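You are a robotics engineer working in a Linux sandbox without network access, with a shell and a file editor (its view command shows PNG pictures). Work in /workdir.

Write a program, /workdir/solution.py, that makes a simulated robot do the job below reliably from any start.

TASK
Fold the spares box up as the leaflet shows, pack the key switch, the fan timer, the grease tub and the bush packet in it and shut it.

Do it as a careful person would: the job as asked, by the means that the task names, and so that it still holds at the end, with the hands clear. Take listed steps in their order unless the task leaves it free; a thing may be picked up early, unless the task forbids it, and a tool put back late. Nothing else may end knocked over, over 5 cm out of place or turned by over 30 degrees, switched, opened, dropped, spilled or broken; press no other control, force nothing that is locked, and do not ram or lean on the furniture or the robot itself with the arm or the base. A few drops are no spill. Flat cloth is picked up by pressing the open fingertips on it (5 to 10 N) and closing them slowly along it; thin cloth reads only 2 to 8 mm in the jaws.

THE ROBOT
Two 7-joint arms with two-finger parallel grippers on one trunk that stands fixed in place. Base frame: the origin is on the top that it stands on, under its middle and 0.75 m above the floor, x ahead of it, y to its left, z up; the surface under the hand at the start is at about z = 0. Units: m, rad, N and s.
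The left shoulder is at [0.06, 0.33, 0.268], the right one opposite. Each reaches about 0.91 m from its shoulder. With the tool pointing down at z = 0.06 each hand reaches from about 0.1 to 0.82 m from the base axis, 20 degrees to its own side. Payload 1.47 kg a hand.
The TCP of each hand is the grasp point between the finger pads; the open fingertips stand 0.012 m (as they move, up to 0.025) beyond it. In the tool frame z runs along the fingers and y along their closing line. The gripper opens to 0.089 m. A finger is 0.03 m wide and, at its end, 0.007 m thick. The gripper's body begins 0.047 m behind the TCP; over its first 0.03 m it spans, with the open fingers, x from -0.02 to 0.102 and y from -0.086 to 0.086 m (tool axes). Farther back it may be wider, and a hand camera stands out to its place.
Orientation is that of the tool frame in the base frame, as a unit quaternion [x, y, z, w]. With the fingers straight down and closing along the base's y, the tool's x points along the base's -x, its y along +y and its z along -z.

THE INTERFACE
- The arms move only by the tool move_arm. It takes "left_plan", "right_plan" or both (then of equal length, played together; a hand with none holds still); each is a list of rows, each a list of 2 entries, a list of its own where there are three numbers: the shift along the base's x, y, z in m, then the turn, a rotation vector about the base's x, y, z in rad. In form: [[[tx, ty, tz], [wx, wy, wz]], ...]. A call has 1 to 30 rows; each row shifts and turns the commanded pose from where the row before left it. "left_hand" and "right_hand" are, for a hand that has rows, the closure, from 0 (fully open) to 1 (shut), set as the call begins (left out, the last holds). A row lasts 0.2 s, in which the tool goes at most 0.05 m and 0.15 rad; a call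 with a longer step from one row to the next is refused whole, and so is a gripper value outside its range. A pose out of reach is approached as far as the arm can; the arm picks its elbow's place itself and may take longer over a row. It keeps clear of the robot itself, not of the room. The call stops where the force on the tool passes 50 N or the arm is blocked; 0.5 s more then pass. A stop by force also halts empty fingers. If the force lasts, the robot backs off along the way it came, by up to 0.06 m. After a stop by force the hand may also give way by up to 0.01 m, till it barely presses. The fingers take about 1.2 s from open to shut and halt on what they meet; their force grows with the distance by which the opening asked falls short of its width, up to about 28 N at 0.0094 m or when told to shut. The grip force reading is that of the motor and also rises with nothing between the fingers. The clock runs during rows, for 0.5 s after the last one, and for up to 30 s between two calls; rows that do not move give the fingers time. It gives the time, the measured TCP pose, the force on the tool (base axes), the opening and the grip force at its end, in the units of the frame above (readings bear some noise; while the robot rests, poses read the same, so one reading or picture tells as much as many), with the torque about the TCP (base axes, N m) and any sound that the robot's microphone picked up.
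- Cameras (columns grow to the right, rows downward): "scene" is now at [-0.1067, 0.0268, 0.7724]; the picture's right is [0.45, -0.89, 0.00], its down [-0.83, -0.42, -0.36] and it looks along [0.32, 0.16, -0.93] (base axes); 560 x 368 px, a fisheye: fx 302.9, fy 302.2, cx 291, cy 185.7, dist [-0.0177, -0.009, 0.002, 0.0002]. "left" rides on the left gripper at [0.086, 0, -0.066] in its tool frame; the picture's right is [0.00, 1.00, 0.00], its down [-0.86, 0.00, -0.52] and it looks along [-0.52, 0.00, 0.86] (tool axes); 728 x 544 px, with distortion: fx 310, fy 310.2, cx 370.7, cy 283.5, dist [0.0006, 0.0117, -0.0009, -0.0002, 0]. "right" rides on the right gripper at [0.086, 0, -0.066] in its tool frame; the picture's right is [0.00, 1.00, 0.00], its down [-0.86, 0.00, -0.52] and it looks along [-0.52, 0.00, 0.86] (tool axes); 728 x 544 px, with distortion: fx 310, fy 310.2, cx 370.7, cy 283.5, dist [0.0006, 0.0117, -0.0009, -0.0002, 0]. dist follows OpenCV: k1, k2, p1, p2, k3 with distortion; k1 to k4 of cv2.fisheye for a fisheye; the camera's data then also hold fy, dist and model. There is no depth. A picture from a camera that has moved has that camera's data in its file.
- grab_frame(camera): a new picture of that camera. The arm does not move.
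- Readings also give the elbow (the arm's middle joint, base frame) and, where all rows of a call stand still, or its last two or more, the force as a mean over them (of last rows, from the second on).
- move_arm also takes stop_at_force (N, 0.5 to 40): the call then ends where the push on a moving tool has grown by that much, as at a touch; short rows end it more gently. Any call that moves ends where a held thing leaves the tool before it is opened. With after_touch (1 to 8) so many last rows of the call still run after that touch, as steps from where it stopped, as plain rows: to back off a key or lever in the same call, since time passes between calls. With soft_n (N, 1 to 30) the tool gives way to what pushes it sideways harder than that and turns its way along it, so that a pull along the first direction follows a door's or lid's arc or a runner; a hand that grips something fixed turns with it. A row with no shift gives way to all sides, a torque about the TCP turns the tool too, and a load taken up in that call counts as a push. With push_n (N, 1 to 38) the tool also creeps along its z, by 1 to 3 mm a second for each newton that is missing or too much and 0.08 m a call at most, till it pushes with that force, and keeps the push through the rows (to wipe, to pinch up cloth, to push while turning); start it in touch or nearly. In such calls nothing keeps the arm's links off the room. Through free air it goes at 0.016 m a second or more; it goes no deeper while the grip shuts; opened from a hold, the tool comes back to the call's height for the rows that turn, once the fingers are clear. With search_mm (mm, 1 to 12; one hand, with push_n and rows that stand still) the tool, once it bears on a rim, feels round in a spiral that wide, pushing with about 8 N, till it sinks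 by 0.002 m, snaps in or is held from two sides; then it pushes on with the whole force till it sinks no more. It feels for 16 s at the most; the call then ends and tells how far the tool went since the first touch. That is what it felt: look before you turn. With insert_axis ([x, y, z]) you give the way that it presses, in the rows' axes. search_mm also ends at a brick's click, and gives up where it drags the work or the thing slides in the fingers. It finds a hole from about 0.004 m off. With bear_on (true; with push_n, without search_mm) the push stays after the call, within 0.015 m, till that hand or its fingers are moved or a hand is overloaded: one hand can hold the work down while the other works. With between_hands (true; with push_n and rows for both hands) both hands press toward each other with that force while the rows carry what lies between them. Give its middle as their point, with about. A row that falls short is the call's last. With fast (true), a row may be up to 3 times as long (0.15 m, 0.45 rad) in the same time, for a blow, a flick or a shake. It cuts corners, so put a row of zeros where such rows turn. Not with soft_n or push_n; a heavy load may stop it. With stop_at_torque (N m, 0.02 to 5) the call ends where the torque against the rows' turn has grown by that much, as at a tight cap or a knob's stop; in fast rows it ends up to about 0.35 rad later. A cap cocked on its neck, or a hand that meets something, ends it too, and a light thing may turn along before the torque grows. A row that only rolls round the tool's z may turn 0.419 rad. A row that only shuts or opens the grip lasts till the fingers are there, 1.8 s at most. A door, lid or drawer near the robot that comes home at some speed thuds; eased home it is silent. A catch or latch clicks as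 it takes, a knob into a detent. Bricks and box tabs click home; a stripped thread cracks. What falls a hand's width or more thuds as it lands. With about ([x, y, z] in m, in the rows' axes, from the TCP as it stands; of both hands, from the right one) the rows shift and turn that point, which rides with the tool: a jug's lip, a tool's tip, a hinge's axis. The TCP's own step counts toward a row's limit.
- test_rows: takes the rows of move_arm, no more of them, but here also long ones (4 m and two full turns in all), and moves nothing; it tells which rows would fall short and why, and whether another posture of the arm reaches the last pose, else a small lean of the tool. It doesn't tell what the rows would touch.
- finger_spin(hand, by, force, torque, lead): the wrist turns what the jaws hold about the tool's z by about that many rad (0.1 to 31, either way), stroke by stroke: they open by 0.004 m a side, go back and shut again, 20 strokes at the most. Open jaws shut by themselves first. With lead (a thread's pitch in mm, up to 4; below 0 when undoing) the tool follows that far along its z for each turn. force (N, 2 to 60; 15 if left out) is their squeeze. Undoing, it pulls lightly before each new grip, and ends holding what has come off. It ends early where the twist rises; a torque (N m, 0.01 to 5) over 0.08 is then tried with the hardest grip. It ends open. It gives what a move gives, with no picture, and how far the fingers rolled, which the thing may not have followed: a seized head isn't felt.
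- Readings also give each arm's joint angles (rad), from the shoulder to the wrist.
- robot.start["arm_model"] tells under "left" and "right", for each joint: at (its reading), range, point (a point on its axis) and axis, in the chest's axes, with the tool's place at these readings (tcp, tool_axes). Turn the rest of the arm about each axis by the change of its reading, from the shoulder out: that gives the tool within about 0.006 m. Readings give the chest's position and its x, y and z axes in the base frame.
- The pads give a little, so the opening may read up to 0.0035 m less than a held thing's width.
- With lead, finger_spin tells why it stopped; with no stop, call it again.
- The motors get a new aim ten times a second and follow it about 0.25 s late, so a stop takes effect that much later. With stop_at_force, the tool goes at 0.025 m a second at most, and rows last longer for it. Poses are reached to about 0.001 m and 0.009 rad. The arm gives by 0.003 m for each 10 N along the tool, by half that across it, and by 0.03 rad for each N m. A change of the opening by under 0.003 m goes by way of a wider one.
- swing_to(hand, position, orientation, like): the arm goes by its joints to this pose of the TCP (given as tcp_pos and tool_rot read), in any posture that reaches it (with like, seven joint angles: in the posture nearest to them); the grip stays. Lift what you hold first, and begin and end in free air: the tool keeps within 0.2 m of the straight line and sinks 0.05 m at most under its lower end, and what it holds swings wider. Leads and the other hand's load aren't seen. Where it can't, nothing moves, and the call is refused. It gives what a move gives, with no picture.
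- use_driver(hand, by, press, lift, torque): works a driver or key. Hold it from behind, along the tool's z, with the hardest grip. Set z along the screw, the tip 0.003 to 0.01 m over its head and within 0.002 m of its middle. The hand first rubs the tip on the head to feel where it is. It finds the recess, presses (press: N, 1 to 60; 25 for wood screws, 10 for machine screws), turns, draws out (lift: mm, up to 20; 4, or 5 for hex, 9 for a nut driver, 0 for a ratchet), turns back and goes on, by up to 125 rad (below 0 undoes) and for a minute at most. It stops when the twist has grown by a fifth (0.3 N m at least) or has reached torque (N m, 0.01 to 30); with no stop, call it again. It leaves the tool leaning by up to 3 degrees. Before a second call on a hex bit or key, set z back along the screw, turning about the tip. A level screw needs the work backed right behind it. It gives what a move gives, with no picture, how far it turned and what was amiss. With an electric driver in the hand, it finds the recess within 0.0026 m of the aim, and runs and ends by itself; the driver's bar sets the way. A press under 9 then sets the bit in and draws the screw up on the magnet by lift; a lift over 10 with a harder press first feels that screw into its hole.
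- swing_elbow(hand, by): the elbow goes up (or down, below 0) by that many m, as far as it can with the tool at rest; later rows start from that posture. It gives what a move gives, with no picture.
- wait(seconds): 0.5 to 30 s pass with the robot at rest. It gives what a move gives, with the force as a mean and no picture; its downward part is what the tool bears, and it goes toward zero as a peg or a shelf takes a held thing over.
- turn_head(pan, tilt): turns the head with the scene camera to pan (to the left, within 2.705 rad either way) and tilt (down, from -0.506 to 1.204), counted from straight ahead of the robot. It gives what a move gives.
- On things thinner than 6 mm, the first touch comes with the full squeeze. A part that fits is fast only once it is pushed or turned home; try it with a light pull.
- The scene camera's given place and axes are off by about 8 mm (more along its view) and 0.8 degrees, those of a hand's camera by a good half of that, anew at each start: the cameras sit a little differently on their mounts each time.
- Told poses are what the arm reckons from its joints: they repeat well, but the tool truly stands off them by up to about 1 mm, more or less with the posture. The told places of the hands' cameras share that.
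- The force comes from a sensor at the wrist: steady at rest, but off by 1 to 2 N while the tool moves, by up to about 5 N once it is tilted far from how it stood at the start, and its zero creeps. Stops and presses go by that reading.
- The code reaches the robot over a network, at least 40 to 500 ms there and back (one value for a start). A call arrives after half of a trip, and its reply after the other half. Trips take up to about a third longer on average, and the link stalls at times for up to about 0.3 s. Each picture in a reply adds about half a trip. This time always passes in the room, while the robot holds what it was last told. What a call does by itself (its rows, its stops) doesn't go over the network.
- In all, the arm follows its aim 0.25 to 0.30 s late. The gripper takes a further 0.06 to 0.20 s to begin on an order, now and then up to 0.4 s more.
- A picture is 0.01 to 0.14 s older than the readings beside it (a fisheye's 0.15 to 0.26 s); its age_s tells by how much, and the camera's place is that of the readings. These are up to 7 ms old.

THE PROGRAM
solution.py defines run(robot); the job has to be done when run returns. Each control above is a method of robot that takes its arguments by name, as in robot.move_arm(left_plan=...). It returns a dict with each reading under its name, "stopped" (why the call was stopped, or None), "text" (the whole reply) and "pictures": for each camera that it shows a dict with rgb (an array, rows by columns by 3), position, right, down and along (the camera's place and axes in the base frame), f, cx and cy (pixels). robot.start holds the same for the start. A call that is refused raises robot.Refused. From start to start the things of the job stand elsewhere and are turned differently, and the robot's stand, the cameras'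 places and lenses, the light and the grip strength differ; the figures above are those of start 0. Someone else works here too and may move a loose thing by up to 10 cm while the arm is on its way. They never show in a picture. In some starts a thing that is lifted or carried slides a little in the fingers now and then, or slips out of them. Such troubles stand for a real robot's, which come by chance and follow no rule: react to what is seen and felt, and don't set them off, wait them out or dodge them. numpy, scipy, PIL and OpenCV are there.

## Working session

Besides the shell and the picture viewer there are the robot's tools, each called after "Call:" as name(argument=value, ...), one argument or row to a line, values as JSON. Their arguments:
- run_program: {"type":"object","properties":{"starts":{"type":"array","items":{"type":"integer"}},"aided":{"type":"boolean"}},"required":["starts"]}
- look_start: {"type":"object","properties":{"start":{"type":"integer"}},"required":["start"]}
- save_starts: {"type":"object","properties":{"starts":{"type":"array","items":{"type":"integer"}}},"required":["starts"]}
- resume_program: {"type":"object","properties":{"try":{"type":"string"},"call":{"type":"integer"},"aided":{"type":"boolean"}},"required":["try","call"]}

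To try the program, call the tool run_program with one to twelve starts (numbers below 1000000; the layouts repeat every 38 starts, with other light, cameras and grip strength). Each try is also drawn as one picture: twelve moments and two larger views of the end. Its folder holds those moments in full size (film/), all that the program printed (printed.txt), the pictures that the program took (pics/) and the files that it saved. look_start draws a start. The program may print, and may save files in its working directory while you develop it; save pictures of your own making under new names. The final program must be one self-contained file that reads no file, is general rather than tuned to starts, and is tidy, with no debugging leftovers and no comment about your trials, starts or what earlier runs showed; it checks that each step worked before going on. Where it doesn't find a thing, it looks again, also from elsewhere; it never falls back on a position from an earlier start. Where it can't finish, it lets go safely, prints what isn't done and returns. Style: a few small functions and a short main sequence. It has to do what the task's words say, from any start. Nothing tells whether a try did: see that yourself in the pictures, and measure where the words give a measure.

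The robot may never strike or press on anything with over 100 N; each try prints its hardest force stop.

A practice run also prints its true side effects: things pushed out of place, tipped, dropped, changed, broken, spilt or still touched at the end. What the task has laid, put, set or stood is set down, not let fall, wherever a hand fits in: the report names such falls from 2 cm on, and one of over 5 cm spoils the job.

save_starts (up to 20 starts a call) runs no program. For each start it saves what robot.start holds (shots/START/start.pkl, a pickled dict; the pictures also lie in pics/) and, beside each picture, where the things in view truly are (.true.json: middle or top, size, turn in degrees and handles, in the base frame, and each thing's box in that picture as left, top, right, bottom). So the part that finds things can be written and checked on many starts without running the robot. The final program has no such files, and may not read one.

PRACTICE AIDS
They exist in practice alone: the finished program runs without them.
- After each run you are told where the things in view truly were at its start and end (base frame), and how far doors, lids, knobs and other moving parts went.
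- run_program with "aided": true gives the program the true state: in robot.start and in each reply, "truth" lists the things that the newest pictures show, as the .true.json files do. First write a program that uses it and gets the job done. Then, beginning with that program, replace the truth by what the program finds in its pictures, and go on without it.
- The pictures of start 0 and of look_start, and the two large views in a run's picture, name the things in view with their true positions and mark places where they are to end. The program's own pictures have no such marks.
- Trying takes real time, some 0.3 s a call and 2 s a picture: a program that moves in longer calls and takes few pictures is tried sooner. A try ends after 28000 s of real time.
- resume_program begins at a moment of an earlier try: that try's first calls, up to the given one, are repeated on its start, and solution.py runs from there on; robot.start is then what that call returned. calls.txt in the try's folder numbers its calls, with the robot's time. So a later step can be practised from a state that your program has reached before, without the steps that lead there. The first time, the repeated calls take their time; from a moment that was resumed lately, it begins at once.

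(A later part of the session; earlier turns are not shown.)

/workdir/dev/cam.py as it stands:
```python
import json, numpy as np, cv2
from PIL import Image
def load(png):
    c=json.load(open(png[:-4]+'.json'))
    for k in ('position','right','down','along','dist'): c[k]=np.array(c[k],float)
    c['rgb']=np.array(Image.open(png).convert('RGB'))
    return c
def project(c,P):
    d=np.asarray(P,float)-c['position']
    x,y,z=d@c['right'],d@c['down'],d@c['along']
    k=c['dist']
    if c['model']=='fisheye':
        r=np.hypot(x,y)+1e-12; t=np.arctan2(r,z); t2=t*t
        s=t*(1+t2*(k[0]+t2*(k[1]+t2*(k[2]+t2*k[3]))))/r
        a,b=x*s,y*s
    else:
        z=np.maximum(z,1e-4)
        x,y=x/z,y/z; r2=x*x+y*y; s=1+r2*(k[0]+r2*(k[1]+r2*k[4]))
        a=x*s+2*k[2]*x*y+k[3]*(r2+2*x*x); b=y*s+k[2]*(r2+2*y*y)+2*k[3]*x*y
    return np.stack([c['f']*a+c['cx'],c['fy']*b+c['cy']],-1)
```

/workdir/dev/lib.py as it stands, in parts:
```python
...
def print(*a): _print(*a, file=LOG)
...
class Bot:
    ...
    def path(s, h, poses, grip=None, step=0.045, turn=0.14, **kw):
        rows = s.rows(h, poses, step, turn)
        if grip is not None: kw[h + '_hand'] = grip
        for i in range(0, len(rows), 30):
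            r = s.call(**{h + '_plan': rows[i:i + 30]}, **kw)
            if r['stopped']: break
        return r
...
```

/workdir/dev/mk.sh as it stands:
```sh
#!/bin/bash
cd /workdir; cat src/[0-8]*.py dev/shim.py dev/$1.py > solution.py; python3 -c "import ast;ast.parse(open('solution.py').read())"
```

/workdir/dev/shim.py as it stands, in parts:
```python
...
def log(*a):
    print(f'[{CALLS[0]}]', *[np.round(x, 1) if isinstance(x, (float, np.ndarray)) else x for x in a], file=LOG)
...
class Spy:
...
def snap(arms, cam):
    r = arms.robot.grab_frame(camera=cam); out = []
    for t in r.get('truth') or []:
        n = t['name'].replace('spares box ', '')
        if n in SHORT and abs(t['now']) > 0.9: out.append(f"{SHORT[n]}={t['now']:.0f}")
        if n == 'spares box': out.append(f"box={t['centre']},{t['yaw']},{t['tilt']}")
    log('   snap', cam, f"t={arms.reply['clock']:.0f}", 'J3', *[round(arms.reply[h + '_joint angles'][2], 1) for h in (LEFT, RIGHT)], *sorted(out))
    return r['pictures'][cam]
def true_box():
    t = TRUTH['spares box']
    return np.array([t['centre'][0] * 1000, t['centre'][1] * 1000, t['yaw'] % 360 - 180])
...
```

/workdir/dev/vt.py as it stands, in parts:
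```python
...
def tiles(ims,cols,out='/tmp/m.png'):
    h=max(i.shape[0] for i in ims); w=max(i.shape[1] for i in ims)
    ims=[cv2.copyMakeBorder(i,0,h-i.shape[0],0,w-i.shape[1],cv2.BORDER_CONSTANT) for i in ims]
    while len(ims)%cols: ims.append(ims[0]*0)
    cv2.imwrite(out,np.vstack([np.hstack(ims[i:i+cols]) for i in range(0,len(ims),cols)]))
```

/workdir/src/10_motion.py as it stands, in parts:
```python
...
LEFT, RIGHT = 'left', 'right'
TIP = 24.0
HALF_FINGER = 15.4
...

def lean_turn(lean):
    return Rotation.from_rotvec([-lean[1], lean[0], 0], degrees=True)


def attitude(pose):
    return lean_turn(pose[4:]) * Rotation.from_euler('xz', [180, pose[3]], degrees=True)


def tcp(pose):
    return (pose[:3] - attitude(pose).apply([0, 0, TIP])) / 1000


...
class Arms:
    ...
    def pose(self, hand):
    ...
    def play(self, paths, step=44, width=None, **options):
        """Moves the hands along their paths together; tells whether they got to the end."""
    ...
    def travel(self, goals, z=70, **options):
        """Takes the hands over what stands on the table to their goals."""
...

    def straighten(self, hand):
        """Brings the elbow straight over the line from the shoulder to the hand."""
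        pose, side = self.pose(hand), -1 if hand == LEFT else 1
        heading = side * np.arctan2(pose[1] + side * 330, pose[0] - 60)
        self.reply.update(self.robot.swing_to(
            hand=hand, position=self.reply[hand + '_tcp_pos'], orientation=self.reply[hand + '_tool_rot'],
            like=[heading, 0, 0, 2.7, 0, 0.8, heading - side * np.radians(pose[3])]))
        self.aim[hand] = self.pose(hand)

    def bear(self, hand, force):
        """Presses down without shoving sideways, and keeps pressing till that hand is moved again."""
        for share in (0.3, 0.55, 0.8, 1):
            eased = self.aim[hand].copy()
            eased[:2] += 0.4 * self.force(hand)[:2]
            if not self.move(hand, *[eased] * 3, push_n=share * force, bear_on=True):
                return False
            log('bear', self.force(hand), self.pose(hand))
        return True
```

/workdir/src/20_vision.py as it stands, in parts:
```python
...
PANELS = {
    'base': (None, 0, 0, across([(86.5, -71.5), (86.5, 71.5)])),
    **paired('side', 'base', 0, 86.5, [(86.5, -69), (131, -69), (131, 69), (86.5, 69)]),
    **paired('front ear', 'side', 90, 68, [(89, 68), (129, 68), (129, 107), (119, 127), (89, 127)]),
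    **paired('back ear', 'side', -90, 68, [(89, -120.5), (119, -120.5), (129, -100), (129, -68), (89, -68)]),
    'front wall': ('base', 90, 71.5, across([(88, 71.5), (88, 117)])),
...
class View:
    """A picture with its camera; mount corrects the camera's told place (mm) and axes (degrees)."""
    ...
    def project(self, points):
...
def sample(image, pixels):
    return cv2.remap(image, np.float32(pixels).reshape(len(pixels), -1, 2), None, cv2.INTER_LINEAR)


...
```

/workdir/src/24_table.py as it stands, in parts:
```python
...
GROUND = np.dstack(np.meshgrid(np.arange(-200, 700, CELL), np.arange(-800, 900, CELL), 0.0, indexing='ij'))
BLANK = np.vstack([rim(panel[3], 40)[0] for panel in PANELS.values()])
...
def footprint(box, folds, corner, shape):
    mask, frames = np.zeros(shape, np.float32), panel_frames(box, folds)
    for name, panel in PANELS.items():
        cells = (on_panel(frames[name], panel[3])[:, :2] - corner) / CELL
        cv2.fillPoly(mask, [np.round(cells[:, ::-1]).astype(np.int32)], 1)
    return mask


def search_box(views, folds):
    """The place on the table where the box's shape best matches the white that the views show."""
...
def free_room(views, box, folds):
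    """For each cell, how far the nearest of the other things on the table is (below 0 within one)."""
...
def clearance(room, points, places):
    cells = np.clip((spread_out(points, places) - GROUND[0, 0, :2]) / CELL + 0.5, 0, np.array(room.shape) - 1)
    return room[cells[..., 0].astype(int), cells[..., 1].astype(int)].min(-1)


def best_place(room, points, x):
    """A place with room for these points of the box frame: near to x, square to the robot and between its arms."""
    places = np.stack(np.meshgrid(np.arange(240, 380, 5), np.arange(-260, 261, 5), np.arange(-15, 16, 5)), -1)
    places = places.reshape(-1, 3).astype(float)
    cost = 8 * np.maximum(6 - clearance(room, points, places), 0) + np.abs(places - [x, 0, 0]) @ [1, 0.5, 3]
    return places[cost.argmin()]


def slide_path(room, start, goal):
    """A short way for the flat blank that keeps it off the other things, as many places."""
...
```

```bash
cd /workdir; python3 -c "
import pickle,numpy as np
for n in range(38):
    s=pickle.load(open(f'shots/{n}/start.pkl','rb'))
    if n==0: print([j['range'] for j in s['arm_model']['left']['joints']] if 'joints' in s['arm_model']['left'] else s['arm_model']['left'])
    h=lambda k,sg: np.degrees(np.arctan2(s[k+'_tcp_pos'][1]-sg*.33,s[k+'_tcp_pos'][0]-.06)).round()
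    if n in (0,1,2,3,9,14,23,35,16,6,24,36): print(n,h('left',1),np.degrees(s['left_joint angles']).round(),h('right',-1),np.degrees(s['right_joint angles']).round())"
```

```text
{'at': [1.40255, -0.80146, -0.81978, 2.24798, -0.55728, 1.51634, -2.34328], 'range': [[-3.05433, 3.05433], [-2.02458, 2.05949], [-3.05433, 3.05433], [-0.05236, 3.15905], [-3.05433, 3.05433], [-1.65806, 3.10669], [-3.05433, 3.05433]], 'point': [[0.06, 0.33, 0.0], [0.06, 0.33, 0.0], [0.0247, 0.5375, 0.2039], [0.0667, 0.5194, 0.2296], [0.3378, 0.3011, 0.277], [0.3378, 0.3011, 0.277], [0.3912, 0.2471, 0.18]], 'axis': [[0.0, 0.0, -1.0], [0.9859, 0.1675, 0.0], [0.1204, -0.7082, -0.6957], [0.5876, 0.6157, -0.5251], [-0.699, 0.7131, 0.0538], [0.7142, 0.6999, 0.0035], [-0.0029, -0.002, 1.0]], 'slides': [False, False, False, False, False, False, False], 'tcp': [0.3917, 0.2474, 0.0302], 'tool_axes': [[-1.0, -0.0028, -0.0029], [-0.0028, 1.0, 0.002], [0.0029, 0.002, -1.0]]}
0 -14.0 [  80.  -46.  -47.  129.  -32.   87. -134.] 31.0 [  29.   -2.    2.  118.    0.   64. -149.]
1 89.0 [-87. -14.  -1. 128.  -0.  66.  92.] 50.0 [  53.    6.   -3.   95.    0.   79. -130.]
2 -0.0 [  66.  -31.  -57.  130.  -27.   70. -157.] 47.0 [  40.  -20.    6.  118.    2.   82. -135.]
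3 14.0 [-38. -20.  21. 131.   8.  68. 159.] 44.0 [  39.   -4.    4.  108.    0.   76. -136.]
6 -35.0 [  18.    4.   17.  114.   -1.   61. -144.] -1.0 [  65.  -34.  -53.  124.  -27.   80. -157.]
9 30.0 [-59. -20.  25. 124.   9.  75. 142.] 48.0 [  43.    3.    5.  103.   -0.   74. -132.]
14 22.0 [-28. -14.   6. 121.   1.  73. 157.] 46.0 [  42.   19.    5.   91.   -2.   71. -133.]
16 -30.0 [  27.   -5.    3.  114.    0.   71. -150.] 22.0 [  82.  -28.  -50.  125.  -22.   75. -139.]
23 21.0 [-76. -17.  50. 120.  13.  71. 148.] 41.0 [  33.   11.    9.   93.   -2.   75. -137.]
24 2.0 [  75.  -20.  -68.  115.  -19.   74. -166.] 33.0 [  52.  -21.  -16.  124.   -6.   77. -141.]
35 2.0 [-60. -20.  50. 119.  16.  74. 164.] 30.0 [  16.    3.   14.  110.   -1.   68. -150.]
36 10.0 [-36. -17.  23. 121.   7.  74. 164.] 51.0 [  45.  -13.    5.  112.    1.   81. -130.]
```

```bash
cd /workdir; python3 - <<'E'
s=open('src/10_motion.py').read()
a=s.index("    def straighten("); b=s.index("    def bear(")
s=s[:a]+'''    def swing(self, hand, pose):
        """Goes to the pose by the joints, with the elbow straight over the line from the shoulder to the hand."""
        side, bearing = -1 if hand == LEFT else 1, heading(hand, pose[:2])
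        self.reply.update(self.robot.swing_to(
            hand=hand, position=tcp(pose).tolist(), orientation=attitude(pose).as_quat().tolist(),
            like=[side * np.radians(bearing), 0, 0, 2.5, 0, 0.8, side * np.radians(bearing - pose[3])]))
        self.aim[hand] = self.pose(hand)

'''+s[b:]
s=s.replace('''def lean_turn(lean):''','''def heading(hand, xy):
    """The direction from an arm's base to a place on the table."""
    away = np.asarray(xy) - BASES[hand]
    return np.degrees(np.arctan2(away[..., 1], away[..., 0]))


def lean_turn(lean):''').replace("TIP = 24.0","BASES = {LEFT: np.array([60, 330]), RIGHT: np.array([60, -330])}\nTIP = 24.0")
open('src/10_motion.py','w').write(s)
E
cat > dev/e12.py <<'E'

def run(robot):
    arms = Arms(Spy(robot)); A = np.array
    log('truth', true_box())
    z = 230
    def grab(*cams):
        for c in cams: snap(arms, c)
    arms.play({h: [A([min(p[0], 320), p[1], z, *p[3:]])] for h, p in arms.aim.items()}, width=0)
    arms.swing(RIGHT, A([280, -260, z, 150, 0, 0.])); arms.swing(LEFT, A([280, 260, z, -150, 0, 0.]))
    grab(LEFT, RIGHT)
    arms.travel({LEFT: A([330, 340, z, 0, 0, 0.]), RIGHT: A([330, -340, z, 0, 0, 0.])})
    arms.reply.update(arms.robot.turn_head(pan=0.0, tilt=1.2))
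    grab(LEFT, RIGHT, 'scene')
    arms.travel({LEFT: A([300, 110, z, 0, 0, 0.]), RIGHT: A([300, -110, z, 0, 0, 0.])})
    grab(LEFT, RIGHT)
E
bash dev/mk.sh e12
```

```text
(no output)
```

Call:
run_program(
  starts=[39,43,59,60,65,69,75,54],
  aided=true,
)

```text
start 39: the program ran to its end; ended at 19 s after 15 calls; force stops 0; side effects: none; picture: runs/037_start39/film.png
truly, at the start (base frame, m): spares box middle [0.203, 0.147, 0.002], turned 160.0 degrees; key switch middle [0.154, 0.594, 0.022], turned -81.0 degrees; spares box inside top [0.203, 0.145, 0.003], turned 160.0 degrees; fan timer middle [0.241, 0.622, 0.024], turned -81.0 degrees; grease tub middle [0.26, 0.529, 0.022], turned -81.0 degrees; bush packet middle [0.173, 0.499, 0.019], turned 9.0 degrees; box leaflet middle [0.58, 0.241, 0.133], turned -90.0 degrees; spares box left side middle [0.306, 0.11, 0.002], turned to 0.0 degrees (shut 90.0, open 0.0); spares box left front ear middle [0.339, 0.201, 0.002], turned to -0.0 degrees (shut 90.0, open 0.0); spares box left back ear middle [0.275, 0.022, 0.002], turned to 0.0 degrees (shut 90.0, open 0.0); spares box front wall middle [0.235, 0.235, 0.002], turned to -0.0 degrees (shut 90.0, open 0.0); spares box left lid wing middle [0.234, -0.062, 0.002], turned to 0.0 degrees (shut 90.0, open 0.0); spares box wall top middle [0.244, 0.26, 0.002], turned to -0.0 degrees (shut 90.0, open 0.0); spares box inner wall middle [0.252, 0.284, 0.002], turned to 0.0 degrees (shut 90.0, open 0.0); spares box back wall middle [0.172, 0.058, 0.002], turned to -0.0 degrees (shut 90.0, open 0.0); rim cap middle [0.442, 0.07, 0.645], turned -90.0 degrees
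truly, at the end (base frame, m): spares box middle [0.203, 0.147, 0.002], turned 160.0 degrees; key switch middle [0.154, 0.594, 0.022], turned -81.0 degrees; spares box inside top [0.203, 0.145, 0.003], turned 160.0 degrees; bush packet middle [0.173, 0.499, 0.019], turned 9.0 degrees; spares box left side middle [0.306, 0.11, 0.002], turned to 0.0 degrees (shut 90.0, open 0.0); spares box left lid wing middle [0.234, -0.062, 0.002], turned to 0.0 degrees (shut 90.0, open 0.0); spares box left back ear middle [0.275, 0.022, 0.002], turned to 0.0 degrees (shut 90.0, open 0.0); spares box left front ear middle [0.339, 0.201, 0.002], turned to -0.0 degrees (shut 90.0, open 0.0); blue work shorts middle [0.39, -0.255, 0.029], its own corners (two of the hem, then the upper outer ends) [[0.356, -0.301, 0.002], [0.452, -0.29, 0.001], [0.458, -0.296, 0.035], [0.391, -0.342, 0.001]], the middle of its top edge [0.479, -0.244, 0.055], 24% lying open; spares box back wall middle [0.172, 0.058, 0.002], turned to -0.0 degrees (shut 90.0, open 0.0); spares box front wall middle [0.235, 0.235, 0.002], turned to -0.0 degrees (shut 90.0, open 0.0); spares box wall top middle [0.244, 0.26, 0.002], turned to -0.0 degrees (shut 90.0, open 0.0); spares box lid middle [0.142, -0.026, 0.002], turned to 0.0 degrees (shut 90.0, open 0.0); spares box inner wall middle [0.252, 0.284, 0.002], turned to 0.0 degrees (shut 90.0, open 0.0); spares box lid flap middle [0.113, -0.105, 0.002], turned to 0.0 degrees (shut 90.0, open 0.0); spares box right side middle [0.101, 0.183, 0.002], turned to 0.0 degrees (shut 90.0, open 0.0)
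truly, parts that move: spares box left side turns from 90 (shut) to 0 (open) degrees: 0 at the start, 0 to 0 on the way, 0 at the end; spares box left front ear turns from 90 (shut) to 0 (open) degrees: -0 at the start, -0 to -0 on the way, -0 at the end; spares box left back ear turns from 90 (shut) to 0 (open) degrees: 0 at the start, 0 to 0 on the way, 0 at the end; spares box front wall turns from 90 (shut) to 0 (open) degrees: -0 at the start, -0 to -0 on the way, -0 at the end; spares box left lid wing turns from 90 (shut) to 0 (open) degrees: 0 at the start, 0 to 0 on the way, 0 at the end; spares box wall top turns from 90 (shut) to 0 (open) degrees: -0 at the start, -0 to -0 on the way, -0 at the end; spares box inner wall turns from 90 (shut) to 0 (open) degrees: 0 at the start, 0 to 0 on the way, 0 at the end; spares box back wall turns from 90 (shut) to 0 (open) degrees: -0 at the start, -0 to -0 on the way, -0 at the end

start 43: the program ran to its end; ended at 16 s after 15 calls; force stops 0; side effects: none; picture: runs/037_start43/film.png
truly, at the start (base frame, m): spares box middle [0.232, -0.153, 0.002], turned 97.0 degrees; key switch middle [0.275, 0.174, 0.022], turned 161.0 degrees; spares box inside top [0.231, -0.153, 0.003], turned 97.0 degrees; fan timer middle [0.26, 0.084, 0.024], turned 161.0 degrees; grease tub middle [0.168, 0.11, 0.022], turned 161.0 degrees; bush packet middle [0.181, 0.201, 0.019], turned -109.0 degrees; box leaflet middle [0.601, -0.04, 0.133], turned -85.0 degrees; spares box right front ear middle [0.315, -0.033, 0.002], turned to -0.0 degrees (shut 90.0, open 0.0); spares box inner wall middle [0.377, -0.135, 0.002], turned to 0.0 degrees (shut 90.0, open 0.0); spares box wall top middle [0.352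, -0.138, 0.002], turned to -0.0 degrees (shut 90.0, open 0.0); spares box front wall middle [0.326, -0.141, 0.002], turned to -0.0 degrees (shut 90.0, open 0.0); rim cap middle [0.442, 0.28, 0.645], turned -90.0 degrees; spares box right side middle [0.219, -0.044, 0.002], turned to 0.0 degrees (shut 90.0, open 0.0); rim cap middle [0.442, 0.235, 0.645], turned -90.0 degrees; fan vane middle [0.442, -0.02, 0.655], turned 0.0 degrees; fan vane middle [0.442, -0.09, 0.655], turned 0.0 degrees
truly, at the end (base frame, m): spares box middle [0.232, -0.153, 0.002], turned 97.0 degrees; key switch middle [0.275, 0.174, 0.022], turned 161.0 degrees; spares box inside top [0.231, -0.153, 0.003], turned 97.0 degrees; fan timer middle [0.26, 0.084, 0.024], turned 161.0 degrees; grease tub middle [0.168, 0.11, 0.022], turned 161.0 degrees; bush packet middle [0.181, 0.201, 0.019], turned -109.0 degrees; spares box front wall middle [0.326, -0.141, 0.002], turned to -0.0 degrees (shut 90.0, open 0.0); spares box wall top middle [0.352, -0.138, 0.002], turned to -0.0 degrees (shut 90.0, open 0.0); spares tray middle [0.225, 0.138, 0.007], turned 161.0 degrees; spares box right front ear middle [0.315, -0.033, 0.002], turned to -0.0 degrees (shut 90.0, open 0.0); spares box inner wall middle [0.377, -0.135, 0.002], turned to 0.0 degrees (shut 90.0, open 0.0); spares box right side middle [0.219, -0.044, 0.002], turned to 0.0 degrees (shut 90.0, open 0.0); spares box left front ear middle [0.342, -0.249, 0.002], turned to -0.0 degrees (shut 90.0, open 0.0); spares box left side middle [0.246, -0.261, 0.002], turned to 0.0 degrees (shut 90.0, open 0.0); spares box back wall middle [0.139, -0.164, 0.002], turned to -0.0 degrees (shut 90.0, open 0.0); spares box right back ear middle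 [0.126, -0.056, 0.002], turned to 0.0 degrees (shut 90.0, open 0.0)
truly, parts that move: spares box right front ear turns from 90 (shut) to 0 (open) degrees: -0 at the start, -0 to -0 on the way, -0 at the end; spares box inner wall turns from 90 (shut) to 0 (open) degrees: 0 at the start, 0 to 0 on the way, 0 at the end; spares box wall top turns from 90 (shut) to 0 (open) degrees: -0 at the start, -0 to -0 on the way, -0 at the end; spares box front wall turns from 90 (shut) to 0 (open) degrees: -0 at the start, -0 to -0 on the way, -0 at the end; spares box right side turns from 90 (shut) to 0 (open) degrees: 0 at the start, 0 to 0 on the way, 0 at the end; spares box right back ear turns from 90 (shut) to 0 (open) degrees: 0 at the start, 0 to 0 on the way, 0 at the end; spares box left front ear turns from 90 (shut) to 0 (open) degrees: -0 at the start, -0 to -0 on the way, -0 at the end; spares box back wall turns from 90 (shut) to 0 (open) degrees: -0 at the start, -0 to -0 on the way, -0 at the end

start 59: the program ran to its end; ended at 21 s after 15 calls; force stops 0; side effects: none; picture: runs/037_start59/film.png
truly, at the start (base frame, m): spares box middle [0.225, 0.11, 0.002], turned -132.0 degrees; key switch middle [0.238, 0.579, 0.022], turned -173.0 degrees; spares box inside top [0.226, 0.109, 0.003], turned -132.0 degrees; fan timer middle [0.264, 0.492, 0.024], turned -173.0 degrees; grease tub middle [0.17, 0.476, 0.022], turned -173.0 degrees; bush packet middle [0.143, 0.563, 0.019], turned -83.0 degrees; box leaflet middle [0.579, 0.193, 0.133], turned -82.0 degrees; spares box left lid wing middle [0.429, 0.059, 0.003], turned to -0.0 degrees (shut 90.0, open 0.0); spares box left back ear middle [0.367, 0.128, 0.002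], turned to -0.0 degrees (shut 90.0, open 0.0); spares box lid middle [0.361, -0.013, 0.003], turned to 0.4 degrees (shut 90.0, open 0.0); spares box lid flap middle [0.423, -0.069, 0.004], turned to 0.0 degrees (shut 90.0, open 0.0); spares box back wall middle [0.295, 0.047, 0.002], turned to 0.3 degrees (shut 90.0, open 0.0); spares box left side middle [0.298, 0.191, 0.002], turned to 0.0 degrees (shut 90.0, open 0.0); spares box right lid wing middle [0.296, -0.088, 0.003], turned to -0.0 degrees (shut 90.0, open 0.0); spares tray middle [0.21, 0.526, 0.007], turned -173.0 degrees; spares box right back ear middle [0.221, -0.034, 0.002], turned to -0.0 degrees (shut 90.0, open 0.0)
truly, at the end (base frame, m): spares box middle [0.225, 0.11, 0.002], turned -132.0 degrees; spares box inside top [0.226, 0.109, 0.003], turned -132.0 degrees; fan timer middle [0.264, 0.492, 0.024], turned -173.0 degrees; grease tub middle [0.17, 0.476, 0.022], turned -173.0 degrees; bush packet middle [0.143, 0.563, 0.019], turned -83.0 degrees; spares box right lid wing middle [0.296, -0.088, 0.003], turned to -0.0 degrees (shut 90.0, open 0.0); spares box back wall middle [0.295, 0.047, 0.002], turned to 0.3 degrees (shut 90.0, open 0.0); spares box left back ear middle [0.367, 0.128, 0.002], turned to -0.0 degrees (shut 90.0, open 0.0); spares box left side middle [0.298, 0.191, 0.002], turned to 0.0 degrees (shut 90.0, open 0.0); spares box right back ear middle [0.221, -0.034, 0.002], turned to -0.0 degrees (shut 90.0, open 0.0); spares box lid middle [0.361, -0.013, 0.003], turned to 0.4 degrees (shut 90.0, open 0.0); spares box lid flap middle [0.423, -0.069, 0.004], turned to 0.0 degrees (shut 90.0, open 0.0); blue work shorts middle [0.39, -0.255, 0.029], its own corners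 (two of the hem, then the upper outer ends) [[0.356, -0.301, 0.002], [0.452, -0.29, 0.001], [0.458, -0.296, 0.035], [0.391, -0.342, 0.001]], the middle of its top edge [0.479, -0.244, 0.055], 24% lying open; spares box left lid wing middle [0.429, 0.059, 0.003], turned to -0.0 degrees (shut 90.0, open 0.0); spares box front wall middle [0.155, 0.173, 0.002], turned to 0.0 degrees (shut 90.0, open 0.0); spares box left front ear middle [0.226, 0.256, 0.002], turned to 0.0 degrees (shut 90.0, open 0.0)
truly, parts that move: spares box left lid wing turns from 90 (shut) to 0 (open) degrees: -0 at the start, -0 to -0 on the way, -0 at the end; spares box left back ear turns from 90 (shut) to 0 (open) degrees: -0 at the start, -0 to -0 on the way, -0 at the end; spares box lid turns from 90 (shut) to 0 (open) degrees: 0.4 at the start, 0.4 to 0.4 on the way, 0.4 at the end; spares box lid flap turns from 90 (shut) to 0 (open) degrees: 0 at the start, 0 to 0 on the way, 0 at the end; spares box back wall turns from 90 (shut) to 0 (open) degrees: 0.3 at the start, 0.3 to 0.3 on the way, 0.3 at the end; spares box left side turns from 90 (shut) to 0 (open) degrees: 0 at the start, 0 to 0 on the way, 0 at the end; spares box right lid wing turns from 90 (shut) to 0 (open) degrees: -0 at the start, -0 to -0 on the way, -0 at the end; spares box right back ear turns from 90 (shut) to 0 (open) degrees: -0 at the start, -0 to -0 on the way, -0 at the end

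start 60: the program ran to its end; ended at 17 s after 15 calls; force stops 0; side effects: none; picture: runs/037_start60/film.png
truly, at the start (base frame, m): spares box middle [0.228, -0.14, 0.002], turned 114.0 degrees; key switch middle [0.257, 0.132, 0.022], turned 94.0 degrees; spares box inside top [0.227, -0.14, 0.003], turned 114.0 degrees; fan timer middle [0.168, 0.111, 0.024], turned 94.0 degrees; grease tub middle [0.156, 0.205, 0.022], turned 94.0 degrees; bush packet middle [0.245, 0.229, 0.019], turned -176.0 degrees; box leaflet middle [0.54, -0.076, 0.133], turned -88.0 degrees; spares box inner wall middle [0.361, -0.08, 0.002], turned to 0.0 degrees (shut 90.0, open 0.0); spares box wall top middle [0.338, -0.09, 0.002], turned to -0.0 degrees (shut 90.0, open 0.0); spares box front wall middle [0.314, -0.101, 0.002], turned to -0.0 degrees (shut 90.0, open 0.0); spares box right front ear middle [0.271, 0.0, 0.002], turned to -0.0 degrees (shut 90.0, open 0.0); spares box left front ear middle [0.361, -0.199, 0.002], turned to -0.0 degrees (shut 90.0, open 0.0); spares tray middle [0.204, 0.164, 0.007], turned 94.0 degrees; rim cap middle [0.392, 0.185, 0.645], turned -90.0 degrees; rim cap middle [0.392, 0.14, 0.645], turned -90.0 degrees; rim cap middle [0.392, 0.23, 0.645], turned -90.0 degrees
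truly, at the end (base frame, m): spares box middle [0.228, -0.14, 0.002], turned 114.0 degrees; key switch middle [0.257, 0.132, 0.022], turned 94.0 degrees; spares box inside top [0.227, -0.14, 0.003], turned 114.0 degrees; fan timer middle [0.168, 0.111, 0.024], turned 94.0 degrees; grease tub middle [0.156, 0.205, 0.022], turned 94.0 degrees; bush packet middle [0.245, 0.229, 0.019], turned -176.0 degrees; spares box front wall middle [0.314, -0.101, 0.002], turned to -0.0 degrees (shut 90.0, open 0.0); spares box wall top middle [0.338, -0.09, 0.002], turned to -0.0 degrees (shut 90.0, open 0.0); spares box inner wall middle [0.361, -0.08, 0.002], turned to 0.0 degrees (shut 90.0, open 0.0); spares tray middle [0.204, 0.164, 0.007], turned 94.0 degrees; spares box left front ear middle [0.361, -0.199, 0.002], turned to -0.0 degrees (shut 90.0, open 0.0); spares box right front ear middle [0.271, 0.0, 0.002], turned to -0.0 degrees (shut 90.0, open 0.0); spares box left side middle [0.273, -0.239, 0.002], turned to 0.0 degrees (shut 90.0, open 0.0); spares box right side middle [0.183, -0.04, 0.002], turned to 0.0 degrees (shut 90.0, open 0.0); box leaflet middle [0.54, -0.076, 0.133], turned -88.0 degrees; spares box back wall middle [0.142, -0.179, 0.002], turned to -0.0 degrees (shut 90.0, open 0.0)
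truly, parts that move: spares box inner wall turns from 90 (shut) to 0 (open) degrees: 0 at the start, 0 to 0 on the way, 0 at the end; spares box wall top turns from 90 (shut) to 0 (open) degrees: -0 at the start, -0 to -0 on the way, -0 at the end; spares box front wall turns from 90 (shut) to 0 (open) degrees: -0 at the start, -0 to -0 on the way, -0 at the end; spares box right front ear turns from 90 (shut) to 0 (open) degrees: -0 at the start, -0 to -0 on the way, -0 at the end; spares box left front ear turns from 90 (shut) to 0 (open) degrees: -0 at the start, -0 to -0 on the way, -0 at the end; spares box right side turns from 90 (shut) to 0 (open) degrees: 0 at the start, 0 to 0 on the way, 0 at the end; spares box left side turns from 90 (shut) to 0 (open) degrees: 0 at the start, 0 to 0 on the way, 0 at the end; spares box right back ear turns from 90 (shut) to 0 (open) degrees: 0 at the start, 0 to 0 on the way, 0 at the end

start 65: the program ran to its end; ended at 19 s after 15 calls; force stops 0; side effects: none; picture: runs/037_start65/film.png
truly, at the start (base frame, m): spares box middle [0.049, -0.157, 0.002], turned -85.0 degrees; key switch middle [0.22, 0.107, 0.022], turned 8.0 degrees; spares box inside top [0.051, -0.157, 0.003], turned -85.0 degrees; fan timer middle [0.193, 0.194, 0.024], turned 8.0 degrees; grease tub middle [0.287, 0.212, 0.022], turned 8.0 degrees; bush packet middle [0.315, 0.125, 0.019], turned 98.0 degrees; box leaflet middle [0.544, -0.146, 0.133], turned -85.0 degrees; spares box lid flap middle [0.316, -0.135, 0.002], turned to 0.0 degrees (shut 90.0, open 0.0); spares tray middle [0.248, 0.161, 0.007], turned 8.0 degrees; fan vane middle [0.392, -0.07, 0.655], turned 0.0 degrees; fan head tray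 middle [0.51, -0.07, 0.645], turned -90.0 degrees; fan vane middle [0.392, -0.14, 0.655], turned 0.0 degrees; spares box left lid wing middle [0.227, -0.043, 0.002], turned to 0.0 degrees (shut 90.0, open 0.0); fan vane middle [0.392, 0.0, 0.655], turned 0.0 degrees; spares box lid middle [0.232, -0.142, 0.002], turned to -0.0 degrees (shut 90.0, open 0.0); fan vane middle [0.392, -0.21, 0.655], turned 0.0 degrees
truly, at the end (base frame, m): spares box middle [0.049, -0.157, 0.002], turned -85.0 degrees; key switch middle [0.22, 0.107, 0.022], turned 8.0 degrees; spares box inside top [0.051, -0.157, 0.003], turned -85.0 degrees; fan timer middle [0.193, 0.194, 0.024], turned 8.0 degrees; grease tub middle [0.287, 0.212, 0.022], turned 8.0 degrees; bush packet middle [0.315, 0.125, 0.019], turned 98.0 degrees; spares box lid flap middle [0.316, -0.135, 0.002], turned to 0.0 degrees (shut 90.0, open 0.0); spares tray middle [0.248, 0.161, 0.007], turned 8.0 degrees; spares box lid middle [0.232, -0.142, 0.002], turned to -0.0 degrees (shut 90.0, open 0.0); spares box left lid wing middle [0.227, -0.043, 0.002], turned to 0.0 degrees (shut 90.0, open 0.0); spares box right lid wing middle [0.243, -0.24, 0.002], turned to 0.0 degrees (shut 90.0, open 0.0); box leaflet middle [0.544, -0.146, 0.133], turned -85.0 degrees; spares box back wall middle [0.143, -0.149, 0.002], turned to -0.0 degrees (shut 90.0, open 0.0); spares box left back ear middle [0.134, -0.041, 0.002], turned to 0.0 degrees (shut 90.0, open 0.0); spares box right back ear middle [0.151, -0.258, 0.002], turned to 0.0 degrees (shut 90.0, open 0.0); spares box left side middle [0.04, -0.048, 0.002], turned to 0.0 degrees (shut 90.0, open 0.0)
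truly, parts that move: spares box lid flap turns from 90 (shut) to 0 (open) degrees: 0 at the start, 0 to 0 on the way, 0 at the end; spares box left lid wing turns from 90 (shut) to 0 (open) degrees: 0 at the start, 0 to 0 on the way, 0 at the end; spares box lid turns from 90 (shut) to 0 (open) degrees: -0 at the start, -0 to -0 on the way, -0 at the end; spares box right lid wing turns from 90 (shut) to 0 (open) degrees: 0 at the start, 0 to 0 on the way, 0 at the end; spares box left back ear turns from 90 (shut) to 0 (open) degrees: 0 at the start, 0 to 0 on the way, 0 at the end; spares box back wall turns from 90 (shut) to 0 (open) degrees: -0 at the start, -0 to -0 on the way, -0 at the end; spares box right back ear turns from 90 (shut) to 0 (open) degrees: 0 at the start, 0 to 0 on the way, 0 at the end; spares box left side turns from 90 (shut) to 0 (open) degrees: 0 at the start, 0 to 0 on the way, 0 at the end

start 69: the program ran to its end; ended at 23 s after 15 calls; force stops 0; side effects: none; picture: runs/037_start69/film.png
truly, at the start (base frame, m): spares box middle [0.165, -0.098, 0.002], turned -119.0 degrees; key switch middle [0.279, 0.314, 0.022], turned -178.0 degrees; spares box inside top [0.166, -0.099, 0.003], turned -119.0 degrees; fan timer middle [0.297, 0.225, 0.024], turned -178.0 degrees; grease tub middle [0.203, 0.217, 0.022], turned -178.0 degrees; bush packet middle [0.182, 0.306, 0.019], turned -88.0 degrees; spares box left back ear middle [0.3, -0.048, 0.002], turned to 0.0 degrees (shut 90.0, open 0.0); spares box left side middle [0.218, -0.003, 0.002], turned to 0.0 degrees (shut 90.0, open 0.0); spares tray middle [0.246, 0.263, 0.007], turned -178.0 degrees; spares box left lid wing middle [0.375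, -0.102, 0.002], turned to 0.0 degrees (shut 90.0, open 0.0); fan vane middle [0.442, 0.05, 0.655], turned 0.0 degrees; fan vane middle [0.442, -0.02, 0.655], turned 0.0 degrees; fan vane middle [0.442, 0.12, 0.655], turned 0.0 degrees; spares box left front ear middle [0.133, 0.044, 0.002], turned to -0.0 degrees (shut 90.0, open 0.0); box leaflet middle [0.608, -0.017, 0.133], turned -90.0 degrees; spares box back wall middle [0.247, -0.144, 0.002], turned to -0.0 degrees (shut 90.0, open 0.0)
truly, at the end (base frame, m): spares box middle [0.165, -0.098, 0.002], turned -119.0 degrees; key switch middle [0.279, 0.314, 0.022], turned -178.0 degrees; spares box inside top [0.166, -0.099, 0.003], turned -119.0 degrees; fan timer middle [0.297, 0.225, 0.024], turned -178.0 degrees; grease tub middle [0.203, 0.217, 0.022], turned -178.0 degrees; bush packet middle [0.182, 0.306, 0.019], turned -88.0 degrees; spares box left back ear middle [0.3, -0.048, 0.002], turned to 0.0 degrees (shut 90.0, open 0.0); spares box back wall middle [0.247, -0.144, 0.002], turned to -0.0 degrees (shut 90.0, open 0.0); spares box left lid wing middle [0.375, -0.102, 0.002], turned to 0.0 degrees (shut 90.0, open 0.0); spares box lid middle [0.325, -0.187, 0.002], turned to 0.0 degrees (shut 90.0, open 0.0); spares box left side middle [0.218, -0.003, 0.002], turned to 0.0 degrees (shut 90.0, open 0.0); spares box lid flap middle [0.399, -0.228, 0.002], turned to 0.0 degrees (shut 90.0, open 0.0); spares tray middle [0.246, 0.263, 0.007], turned -178.0 degrees; spares box right lid wing middle [0.279, -0.275, 0.002], turned to 0.0 degrees (shut 90.0, open 0.0); spares box right back ear middle [0.193, -0.239, 0.002], turned to 0.0 degrees (shut 90.0, open 0.0); spares box left front ear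 middle [0.133, 0.044, 0.002], turned to -0.0 degrees (shut 90.0, open 0.0)
truly, parts that move: spares box left back ear turns from 90 (shut) to 0 (open) degrees: 0 at the start, 0 to 0 on the way, 0 at the end; spares box left side turns from 90 (shut) to 0 (open) degrees: 0 at the start, 0 to 0 on the way, 0 at the end; spares box left lid wing turns from 90 (shut) to 0 (open) degrees: 0 at the start, 0 to 0 on the way, 0 at the end; spares box left front ear turns from 90 (shut) to 0 (open) degrees: -0 at the start, -0 to -0 on the way, -0 at the end; spares box back wall turns from 90 (shut) to 0 (open) degrees: -0 at the start, -0 to -0 on the way, -0 at the end; spares box lid turns from 90 (shut) to 0 (open) degrees: 0 at the start, 0 to 0 on the way, 0 at the end; spares box front wall turns from 90 (shut) to 0 (open) degrees: -0 at the start, -0 to -0 on the way, -0 at the end; spares box wall top turns from 90 (shut) to 0 (open) degrees: -0 at the start, -0 to -0 on the way, -0 at the end

start 75: the program ran to its end; ended at 19 s after 15 calls; force stops 0; side effects: none; picture: runs/037_start75/film.png
truly, at the start (base frame, m): spares box middle [0.174, 0.121, 0.002], turned -30.0 degrees; key switch middle [0.153, 0.602, 0.022], turned -47.0 degrees; spares box inside top [0.175, 0.122, 0.003], turned -30.0 degrees; fan timer middle [0.208, 0.674, 0.024], turned -47.0 degrees; grease tub middle [0.277, 0.608, 0.022], turned -47.0 degrees; bush packet middle [0.222, 0.534, 0.019], turned 43.0 degrees; rim cap middle [0.442, 0.025, 0.645], turned -90.0 degrees; rim cap middle [0.442, -0.02, 0.645], turned -90.0 degrees; rim cap middle [0.442, 0.07, 0.645], turned -90.0 degrees; spares box right side middle [0.269, 0.067, 0.002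], turned to 0.0 degrees (shut 90.0, open 0.0); hub cap middle [0.44, -0.085, 0.649], turned -90.0 degrees; spares box right front ear middle [0.221, -0.017, 0.002], turned to -0.0 degrees (shut 90.0, open 0.0); spares tray middle [0.213, 0.611, 0.007], turned -47.0 degrees; spares box right back ear middle [0.315, 0.149, 0.002], turned to 0.0 degrees (shut 90.0, open 0.0); fan vane middle [0.442, 0.14, 0.655], turned 0.0 degrees; spares box front wall middle [0.128, 0.039, 0.002], turned to -0.0 degrees (shut 90.0, open 0.0)
truly, at the end (base frame, m): spares box middle [0.174, 0.121, 0.002], turned -30.0 degrees; spares box inside top [0.175, 0.122, 0.003], turned -30.0 degrees; bush packet middle [0.222, 0.534, 0.019], turned 43.0 degrees; spares box right back ear middle [0.315, 0.149, 0.002], turned to 0.0 degrees (shut 90.0, open 0.0); spares box right side middle [0.269, 0.067, 0.002], turned to 0.0 degrees (shut 90.0, open 0.0); spares box right front ear middle [0.221, -0.017, 0.002], turned to -0.0 degrees (shut 90.0, open 0.0); spares box back wall middle [0.221, 0.203, 0.002], turned to -0.0 degrees (shut 90.0, open 0.0); blue work shorts middle [0.39, -0.255, 0.029], its own corners (two of the hem, then the upper outer ends) [[0.356, -0.301, 0.002], [0.452, -0.29, 0.001], [0.458, -0.296, 0.035], [0.391, -0.342, 0.001]], the middle of its top edge [0.479, -0.244, 0.055], 24% lying open; spares box right lid wing middle [0.352, 0.234, 0.002], turned to 0.0 degrees (shut 90.0, open 0.0); spares box lid middle [0.265, 0.28, 0.002], turned to 0.0 degrees (shut 90.0, open 0.0); spares box front wall middle [0.128, 0.039, 0.002], turned to -0.0 degrees (shut 90.0, open 0.0); spares box wall top middle [0.115, 0.016, 0.002], turned to -0.0 degrees (shut 90.0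, open 0.0); spares box inner wall middle [0.103, -0.006, 0.002], turned to 0.0 degrees (shut 90.0, open 0.0); spares box left back ear middle [0.126, 0.256, 0.002], turned to 0.0 degrees (shut 90.0, open 0.0); spares box left side middle [0.079, 0.175, 0.002], turned to 0.0 degrees (shut 90.0, open 0.0); box leaflet middle [0.581, 0.243, 0.133], turned -81.0 degrees
truly, parts that move: spares box right side turns from 90 (shut) to 0 (open) degrees: 0 at the start, 0 to 0 on the way, 0 at the end; spares box right front ear turns from 90 (shut) to 0 (open) degrees: -0 at the start, -0 to -0 on the way, -0 at the end; spares box right back ear turns from 90 (shut) to 0 (open) degrees: 0 at the start, 0 to 0 on the way, 0 at the end; spares box front wall turns from 90 (shut) to 0 (open) degrees: -0 at the start, -0 to -0 on the way, -0 at the end; spares box wall top turns from 90 (shut) to 0 (open) degrees: -0 at the start, -0 to -0 on the way, -0 at the end; spares box inner wall turns from 90 (shut) to 0 (open) degrees: 0 at the start, 0 to 0 on the way, 0 at the end; spares box back wall turns from 90 (shut) to 0 (open) degrees: -0 at the start, -0 to -0 on the way, -0 at the end; spares box right lid wing turns from 90 (shut) to 0 (open) degrees: 0 at the start, 0 to 0 on the way, 0 at the end

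start 54: the program ran to its end; ended at 18 s after 15 calls; force stops 0; side effects: none; picture: runs/037_start54/film.png
truly, at the start (base frame, m): spares box middle [0.215, -0.279, 0.002], turned -83.0 degrees; key switch middle [0.322, 0.198, 0.022], turned 157.0 degrees; spares box inside top [0.217, -0.279, 0.003], turned -83.0 degrees; fan timer middle [0.301, 0.109, 0.024], turned 157.0 degrees; grease tub middle [0.211, 0.141, 0.022], turned 157.0 degrees; bush packet middle [0.23, 0.231, 0.019], turned -113.0 degrees; box leaflet middle [0.614, -0.193, 0.133], turned -86.0 degrees; spares box lid middle [0.397, -0.256, 0.002], turned to 0.0 degrees (shut 90.0, open 0.0); spares box lid flap middle [0.481, -0.246, 0.002], turned to 0.0 degrees (shut 90.0, open 0.0); spares box left lid wing middle [0.388, -0.158, 0.002], turned to 0.0 degrees (shut 90.0, open 0.0); spares box right lid wing middle [0.412, -0.354, 0.002], turned to 0.0 degrees (shut 90.0, open 0.0); spares box back wall middle [0.309, -0.267, 0.002], turned to -0.0 degrees (shut 90.0, open 0.0); spares box left back ear middle [0.295, -0.159, 0.002], turned to 0.0 degrees (shut 90.0, open 0.0); spares box right back ear middle [0.322, -0.375, 0.002], turned to 0.0 degrees (shut 90.0, open 0.0); spares tray middle [0.27, 0.165, 0.007], turned 157.0 degrees; spares box left side middle [0.202, -0.171, 0.002], turned to 0.0 degrees (shut 90.0, open 0.0)
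truly, at the end (base frame, m): spares box middle [0.215, -0.279, 0.002], turned -83.0 degrees; key switch middle [0.322, 0.198, 0.022], turned 157.0 degrees; spares box inside top [0.217, -0.279, 0.003], turned -83.0 degrees; fan timer middle [0.301, 0.109, 0.024], turned 157.0 degrees; grease tub middle [0.211, 0.141, 0.022], turned 157.0 degrees; bush packet middle [0.23, 0.231, 0.019], turned -113.0 degrees; spares box left back ear middle [0.295, -0.159, 0.002], turned to 0.0 degrees (shut 90.0, open 0.0); spares tray middle [0.27, 0.165, 0.007], turned 157.0 degrees; spares box left lid wing middle [0.388, -0.158, 0.002], turned to 0.0 degrees (shut 90.0, open 0.0); spares box left side middle [0.202, -0.171, 0.002], turned to 0.0 degrees (shut 90.0, open 0.0); spares box back wall middle [0.309, -0.267, 0.002], turned to -0.0 degrees (shut 90.0, open 0.0); spares box lid middle [0.397, -0.256, 0.002], turned to 0.0 degrees (shut 90.0, open 0.0); spares box left front ear middle [0.106, -0.183, 0.002], turned to -0.0 degrees (shut 90.0, open 0.0); spares box lid flap middle [0.481, -0.246, 0.002], turned to 0.0 degrees (shut 90.0, open 0.0); spares box front wall middle [0.122, -0.291, 0.002], turned to -0.0 degrees (shut 90.0, open 0.0); box leaflet middle [0.614, -0.193, 0.133], turned -86.0 degrees
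truly, parts that move: spares box lid turns from 90 (shut) to 0 (open) degrees: 0 at the start, 0 to 0 on the way, 0 at the end; spares box lid flap turns from 90 (shut) to 0 (open) degrees: 0 at the start, 0 to 0 on the way, 0 at the end; spares box left lid wing turns from 90 (shut) to 0 (open) degrees: 0 at the start, 0 to 0 on the way, 0 at the end; spares box right lid wing turns from 90 (shut) to 0 (open) degrees: 0 at the start, 0 to 0 on the way, 0 at the end; spares box back wall turns from 90 (shut) to 0 (open) degrees: -0 at the start, -0 to -0 on the way, -0 at the end; spares box left back ear turns from 90 (shut) to 0 (open) degrees: 0 at the start, 0 to 0 on the way, 0 at the end; spares box right back ear turns from 90 (shut) to 0 (open) degrees: 0 at the start, 0 to 0 on the way, 0 at the end; spares box left side turns from 90 (shut) to 0 (open) degrees: 0 at the start, 0 to 0 on the way, 0 at the end
```

```bash
cd /workdir
cat > dev/t_survey.py <<'E'
import sys; sys.path.insert(0,'/workdir/dev')
from vt import *
ims=[]
ZONE=np.vstack([BLANK,[(175,35),(175,55),(-175,40),(-10,205),(10,205)]])
for d in sorted(glob.glob('/workdir/runs/037_*')):
    fs=[f for f in sorted(glob.glob(d+'/pics/*.png')) if '/000' not in f]
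    V=[View(load(f),np.zeros(6)) for f in fs]; hands=[v for v in V if v.camera['model']!='fisheye']
    t=time.time(); b=search_box(V,{}); t1=time.time(); room=free_room(hands,b,{}); goal=best_place(room,ZONE,305)
    b[2]=(b[2]+180)%360-180; path=slide_path(room,b,goal); 
    print(d[-7:],open(d+'/log.txt').readline().strip(),b,goal,clearance(room,ZONE,goal),'path',clearance(room,BLANK,path)[[0,-1]],clearance(room,BLANK,path).min(),round(t1-t,1),round(time.time()-t1,1))
    im=np.ascontiguousarray(sample(V[4].camera['rgb'],V[4].project(GROUND))[...,::-1]); im[(room<0)&(room>-8)]=(0,0,255)
    for p in path[::8]:
        m=footprint(p,{},GROUND[0,0,:2],room.shape).astype(np.uint8); cv2.drawContours(im,cv2.findContours(m,0,1)[0],-1,(0,255,0) if np.allclose(p,goal) else (255,200,0),1)
    ims.append(im[::-1,::-1])
tiles(ims,4)
E
python3 dev/t_survey.py; cat runs/037_start39/log.txt | cut -c1-200
```

```text
start39 [0] truth [203. 147. -20.] [200. 144. -21.] [295. 175.   0.] 8.0 path [97.8 10.6] 10.627416997969522 0.8 1.3
start43 [0] truth [ 232. -153.  -83.] [ 232. -152.  -84.] [ 300. -160.  -10.] 5.888543819998318 path [40.   5.9] 5.888543819998318 0.9 1.3
start54 [0] truth [ 215. -279.   97.] [ 216. -288.   99.] [ 305. -165.    0.] 8.0 path [11.3 44.1] 11.323807579381203 1.2 1.7
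start59 [0] truth [225. 110.  48.] [232. 104.  48.] [275. 170.   0.] 8.0 path [-35.3   8. ] -35.3238075793812 1.1 1.6
start60 [0] truth [ 228. -140.  -66.] [ 228. -140.  -66.] [ 250. -140.    0.] 8.396078054371138 path [28.  33.6] 24.0 1.1 1.5
start65 [0] truth [  49. -157.   95.] [  40. -164.   96.] [ 250. -140.    0.] 8.0 path [96.1 44.1] 20.0 1.3 1.5
start69 [0] truth [165. -98.  61.] [164. -96.  60.] [305. -40.   0.] 8.0 path [60. 36.] 36.0 0.8 1.2
start75 [0] truth [174. 121. 150.] [180. 124. 150.] [285. 165.   0.] 8.0 path [80.1  8. ] 8.0 0.8 1.3
[0] truth [203. 147. -20.]
[4]    snap left t=9 J3 -0.0 -0.0 box=[0.203, 0.147, 0.002],160.0,0
[5]    snap right t=9 J3 -0.0 -0.0 box=[0.203, 0.147, 0.002],160.0,0
[9]    snap left t=16 J3 0.3 0.3 box=[0.203, 0.147, 0.002],160.0,0
[10]    snap right t=16 J3 0.3 0.3 box=[0.203, 0.147, 0.002],160.0,0
[11]    snap scene t=16 J3 0.3 0.3 box=[0.203, 0.147, 0.002],160.0,0
[14]    snap left t=19 J3 0.8 0.8 box=[0.203, 0.147, 0.002],160.0,0
[15]    snap right t=19 J3 0.8 0.8 box=[0.203, 0.147, 0.002],160.0,0
```

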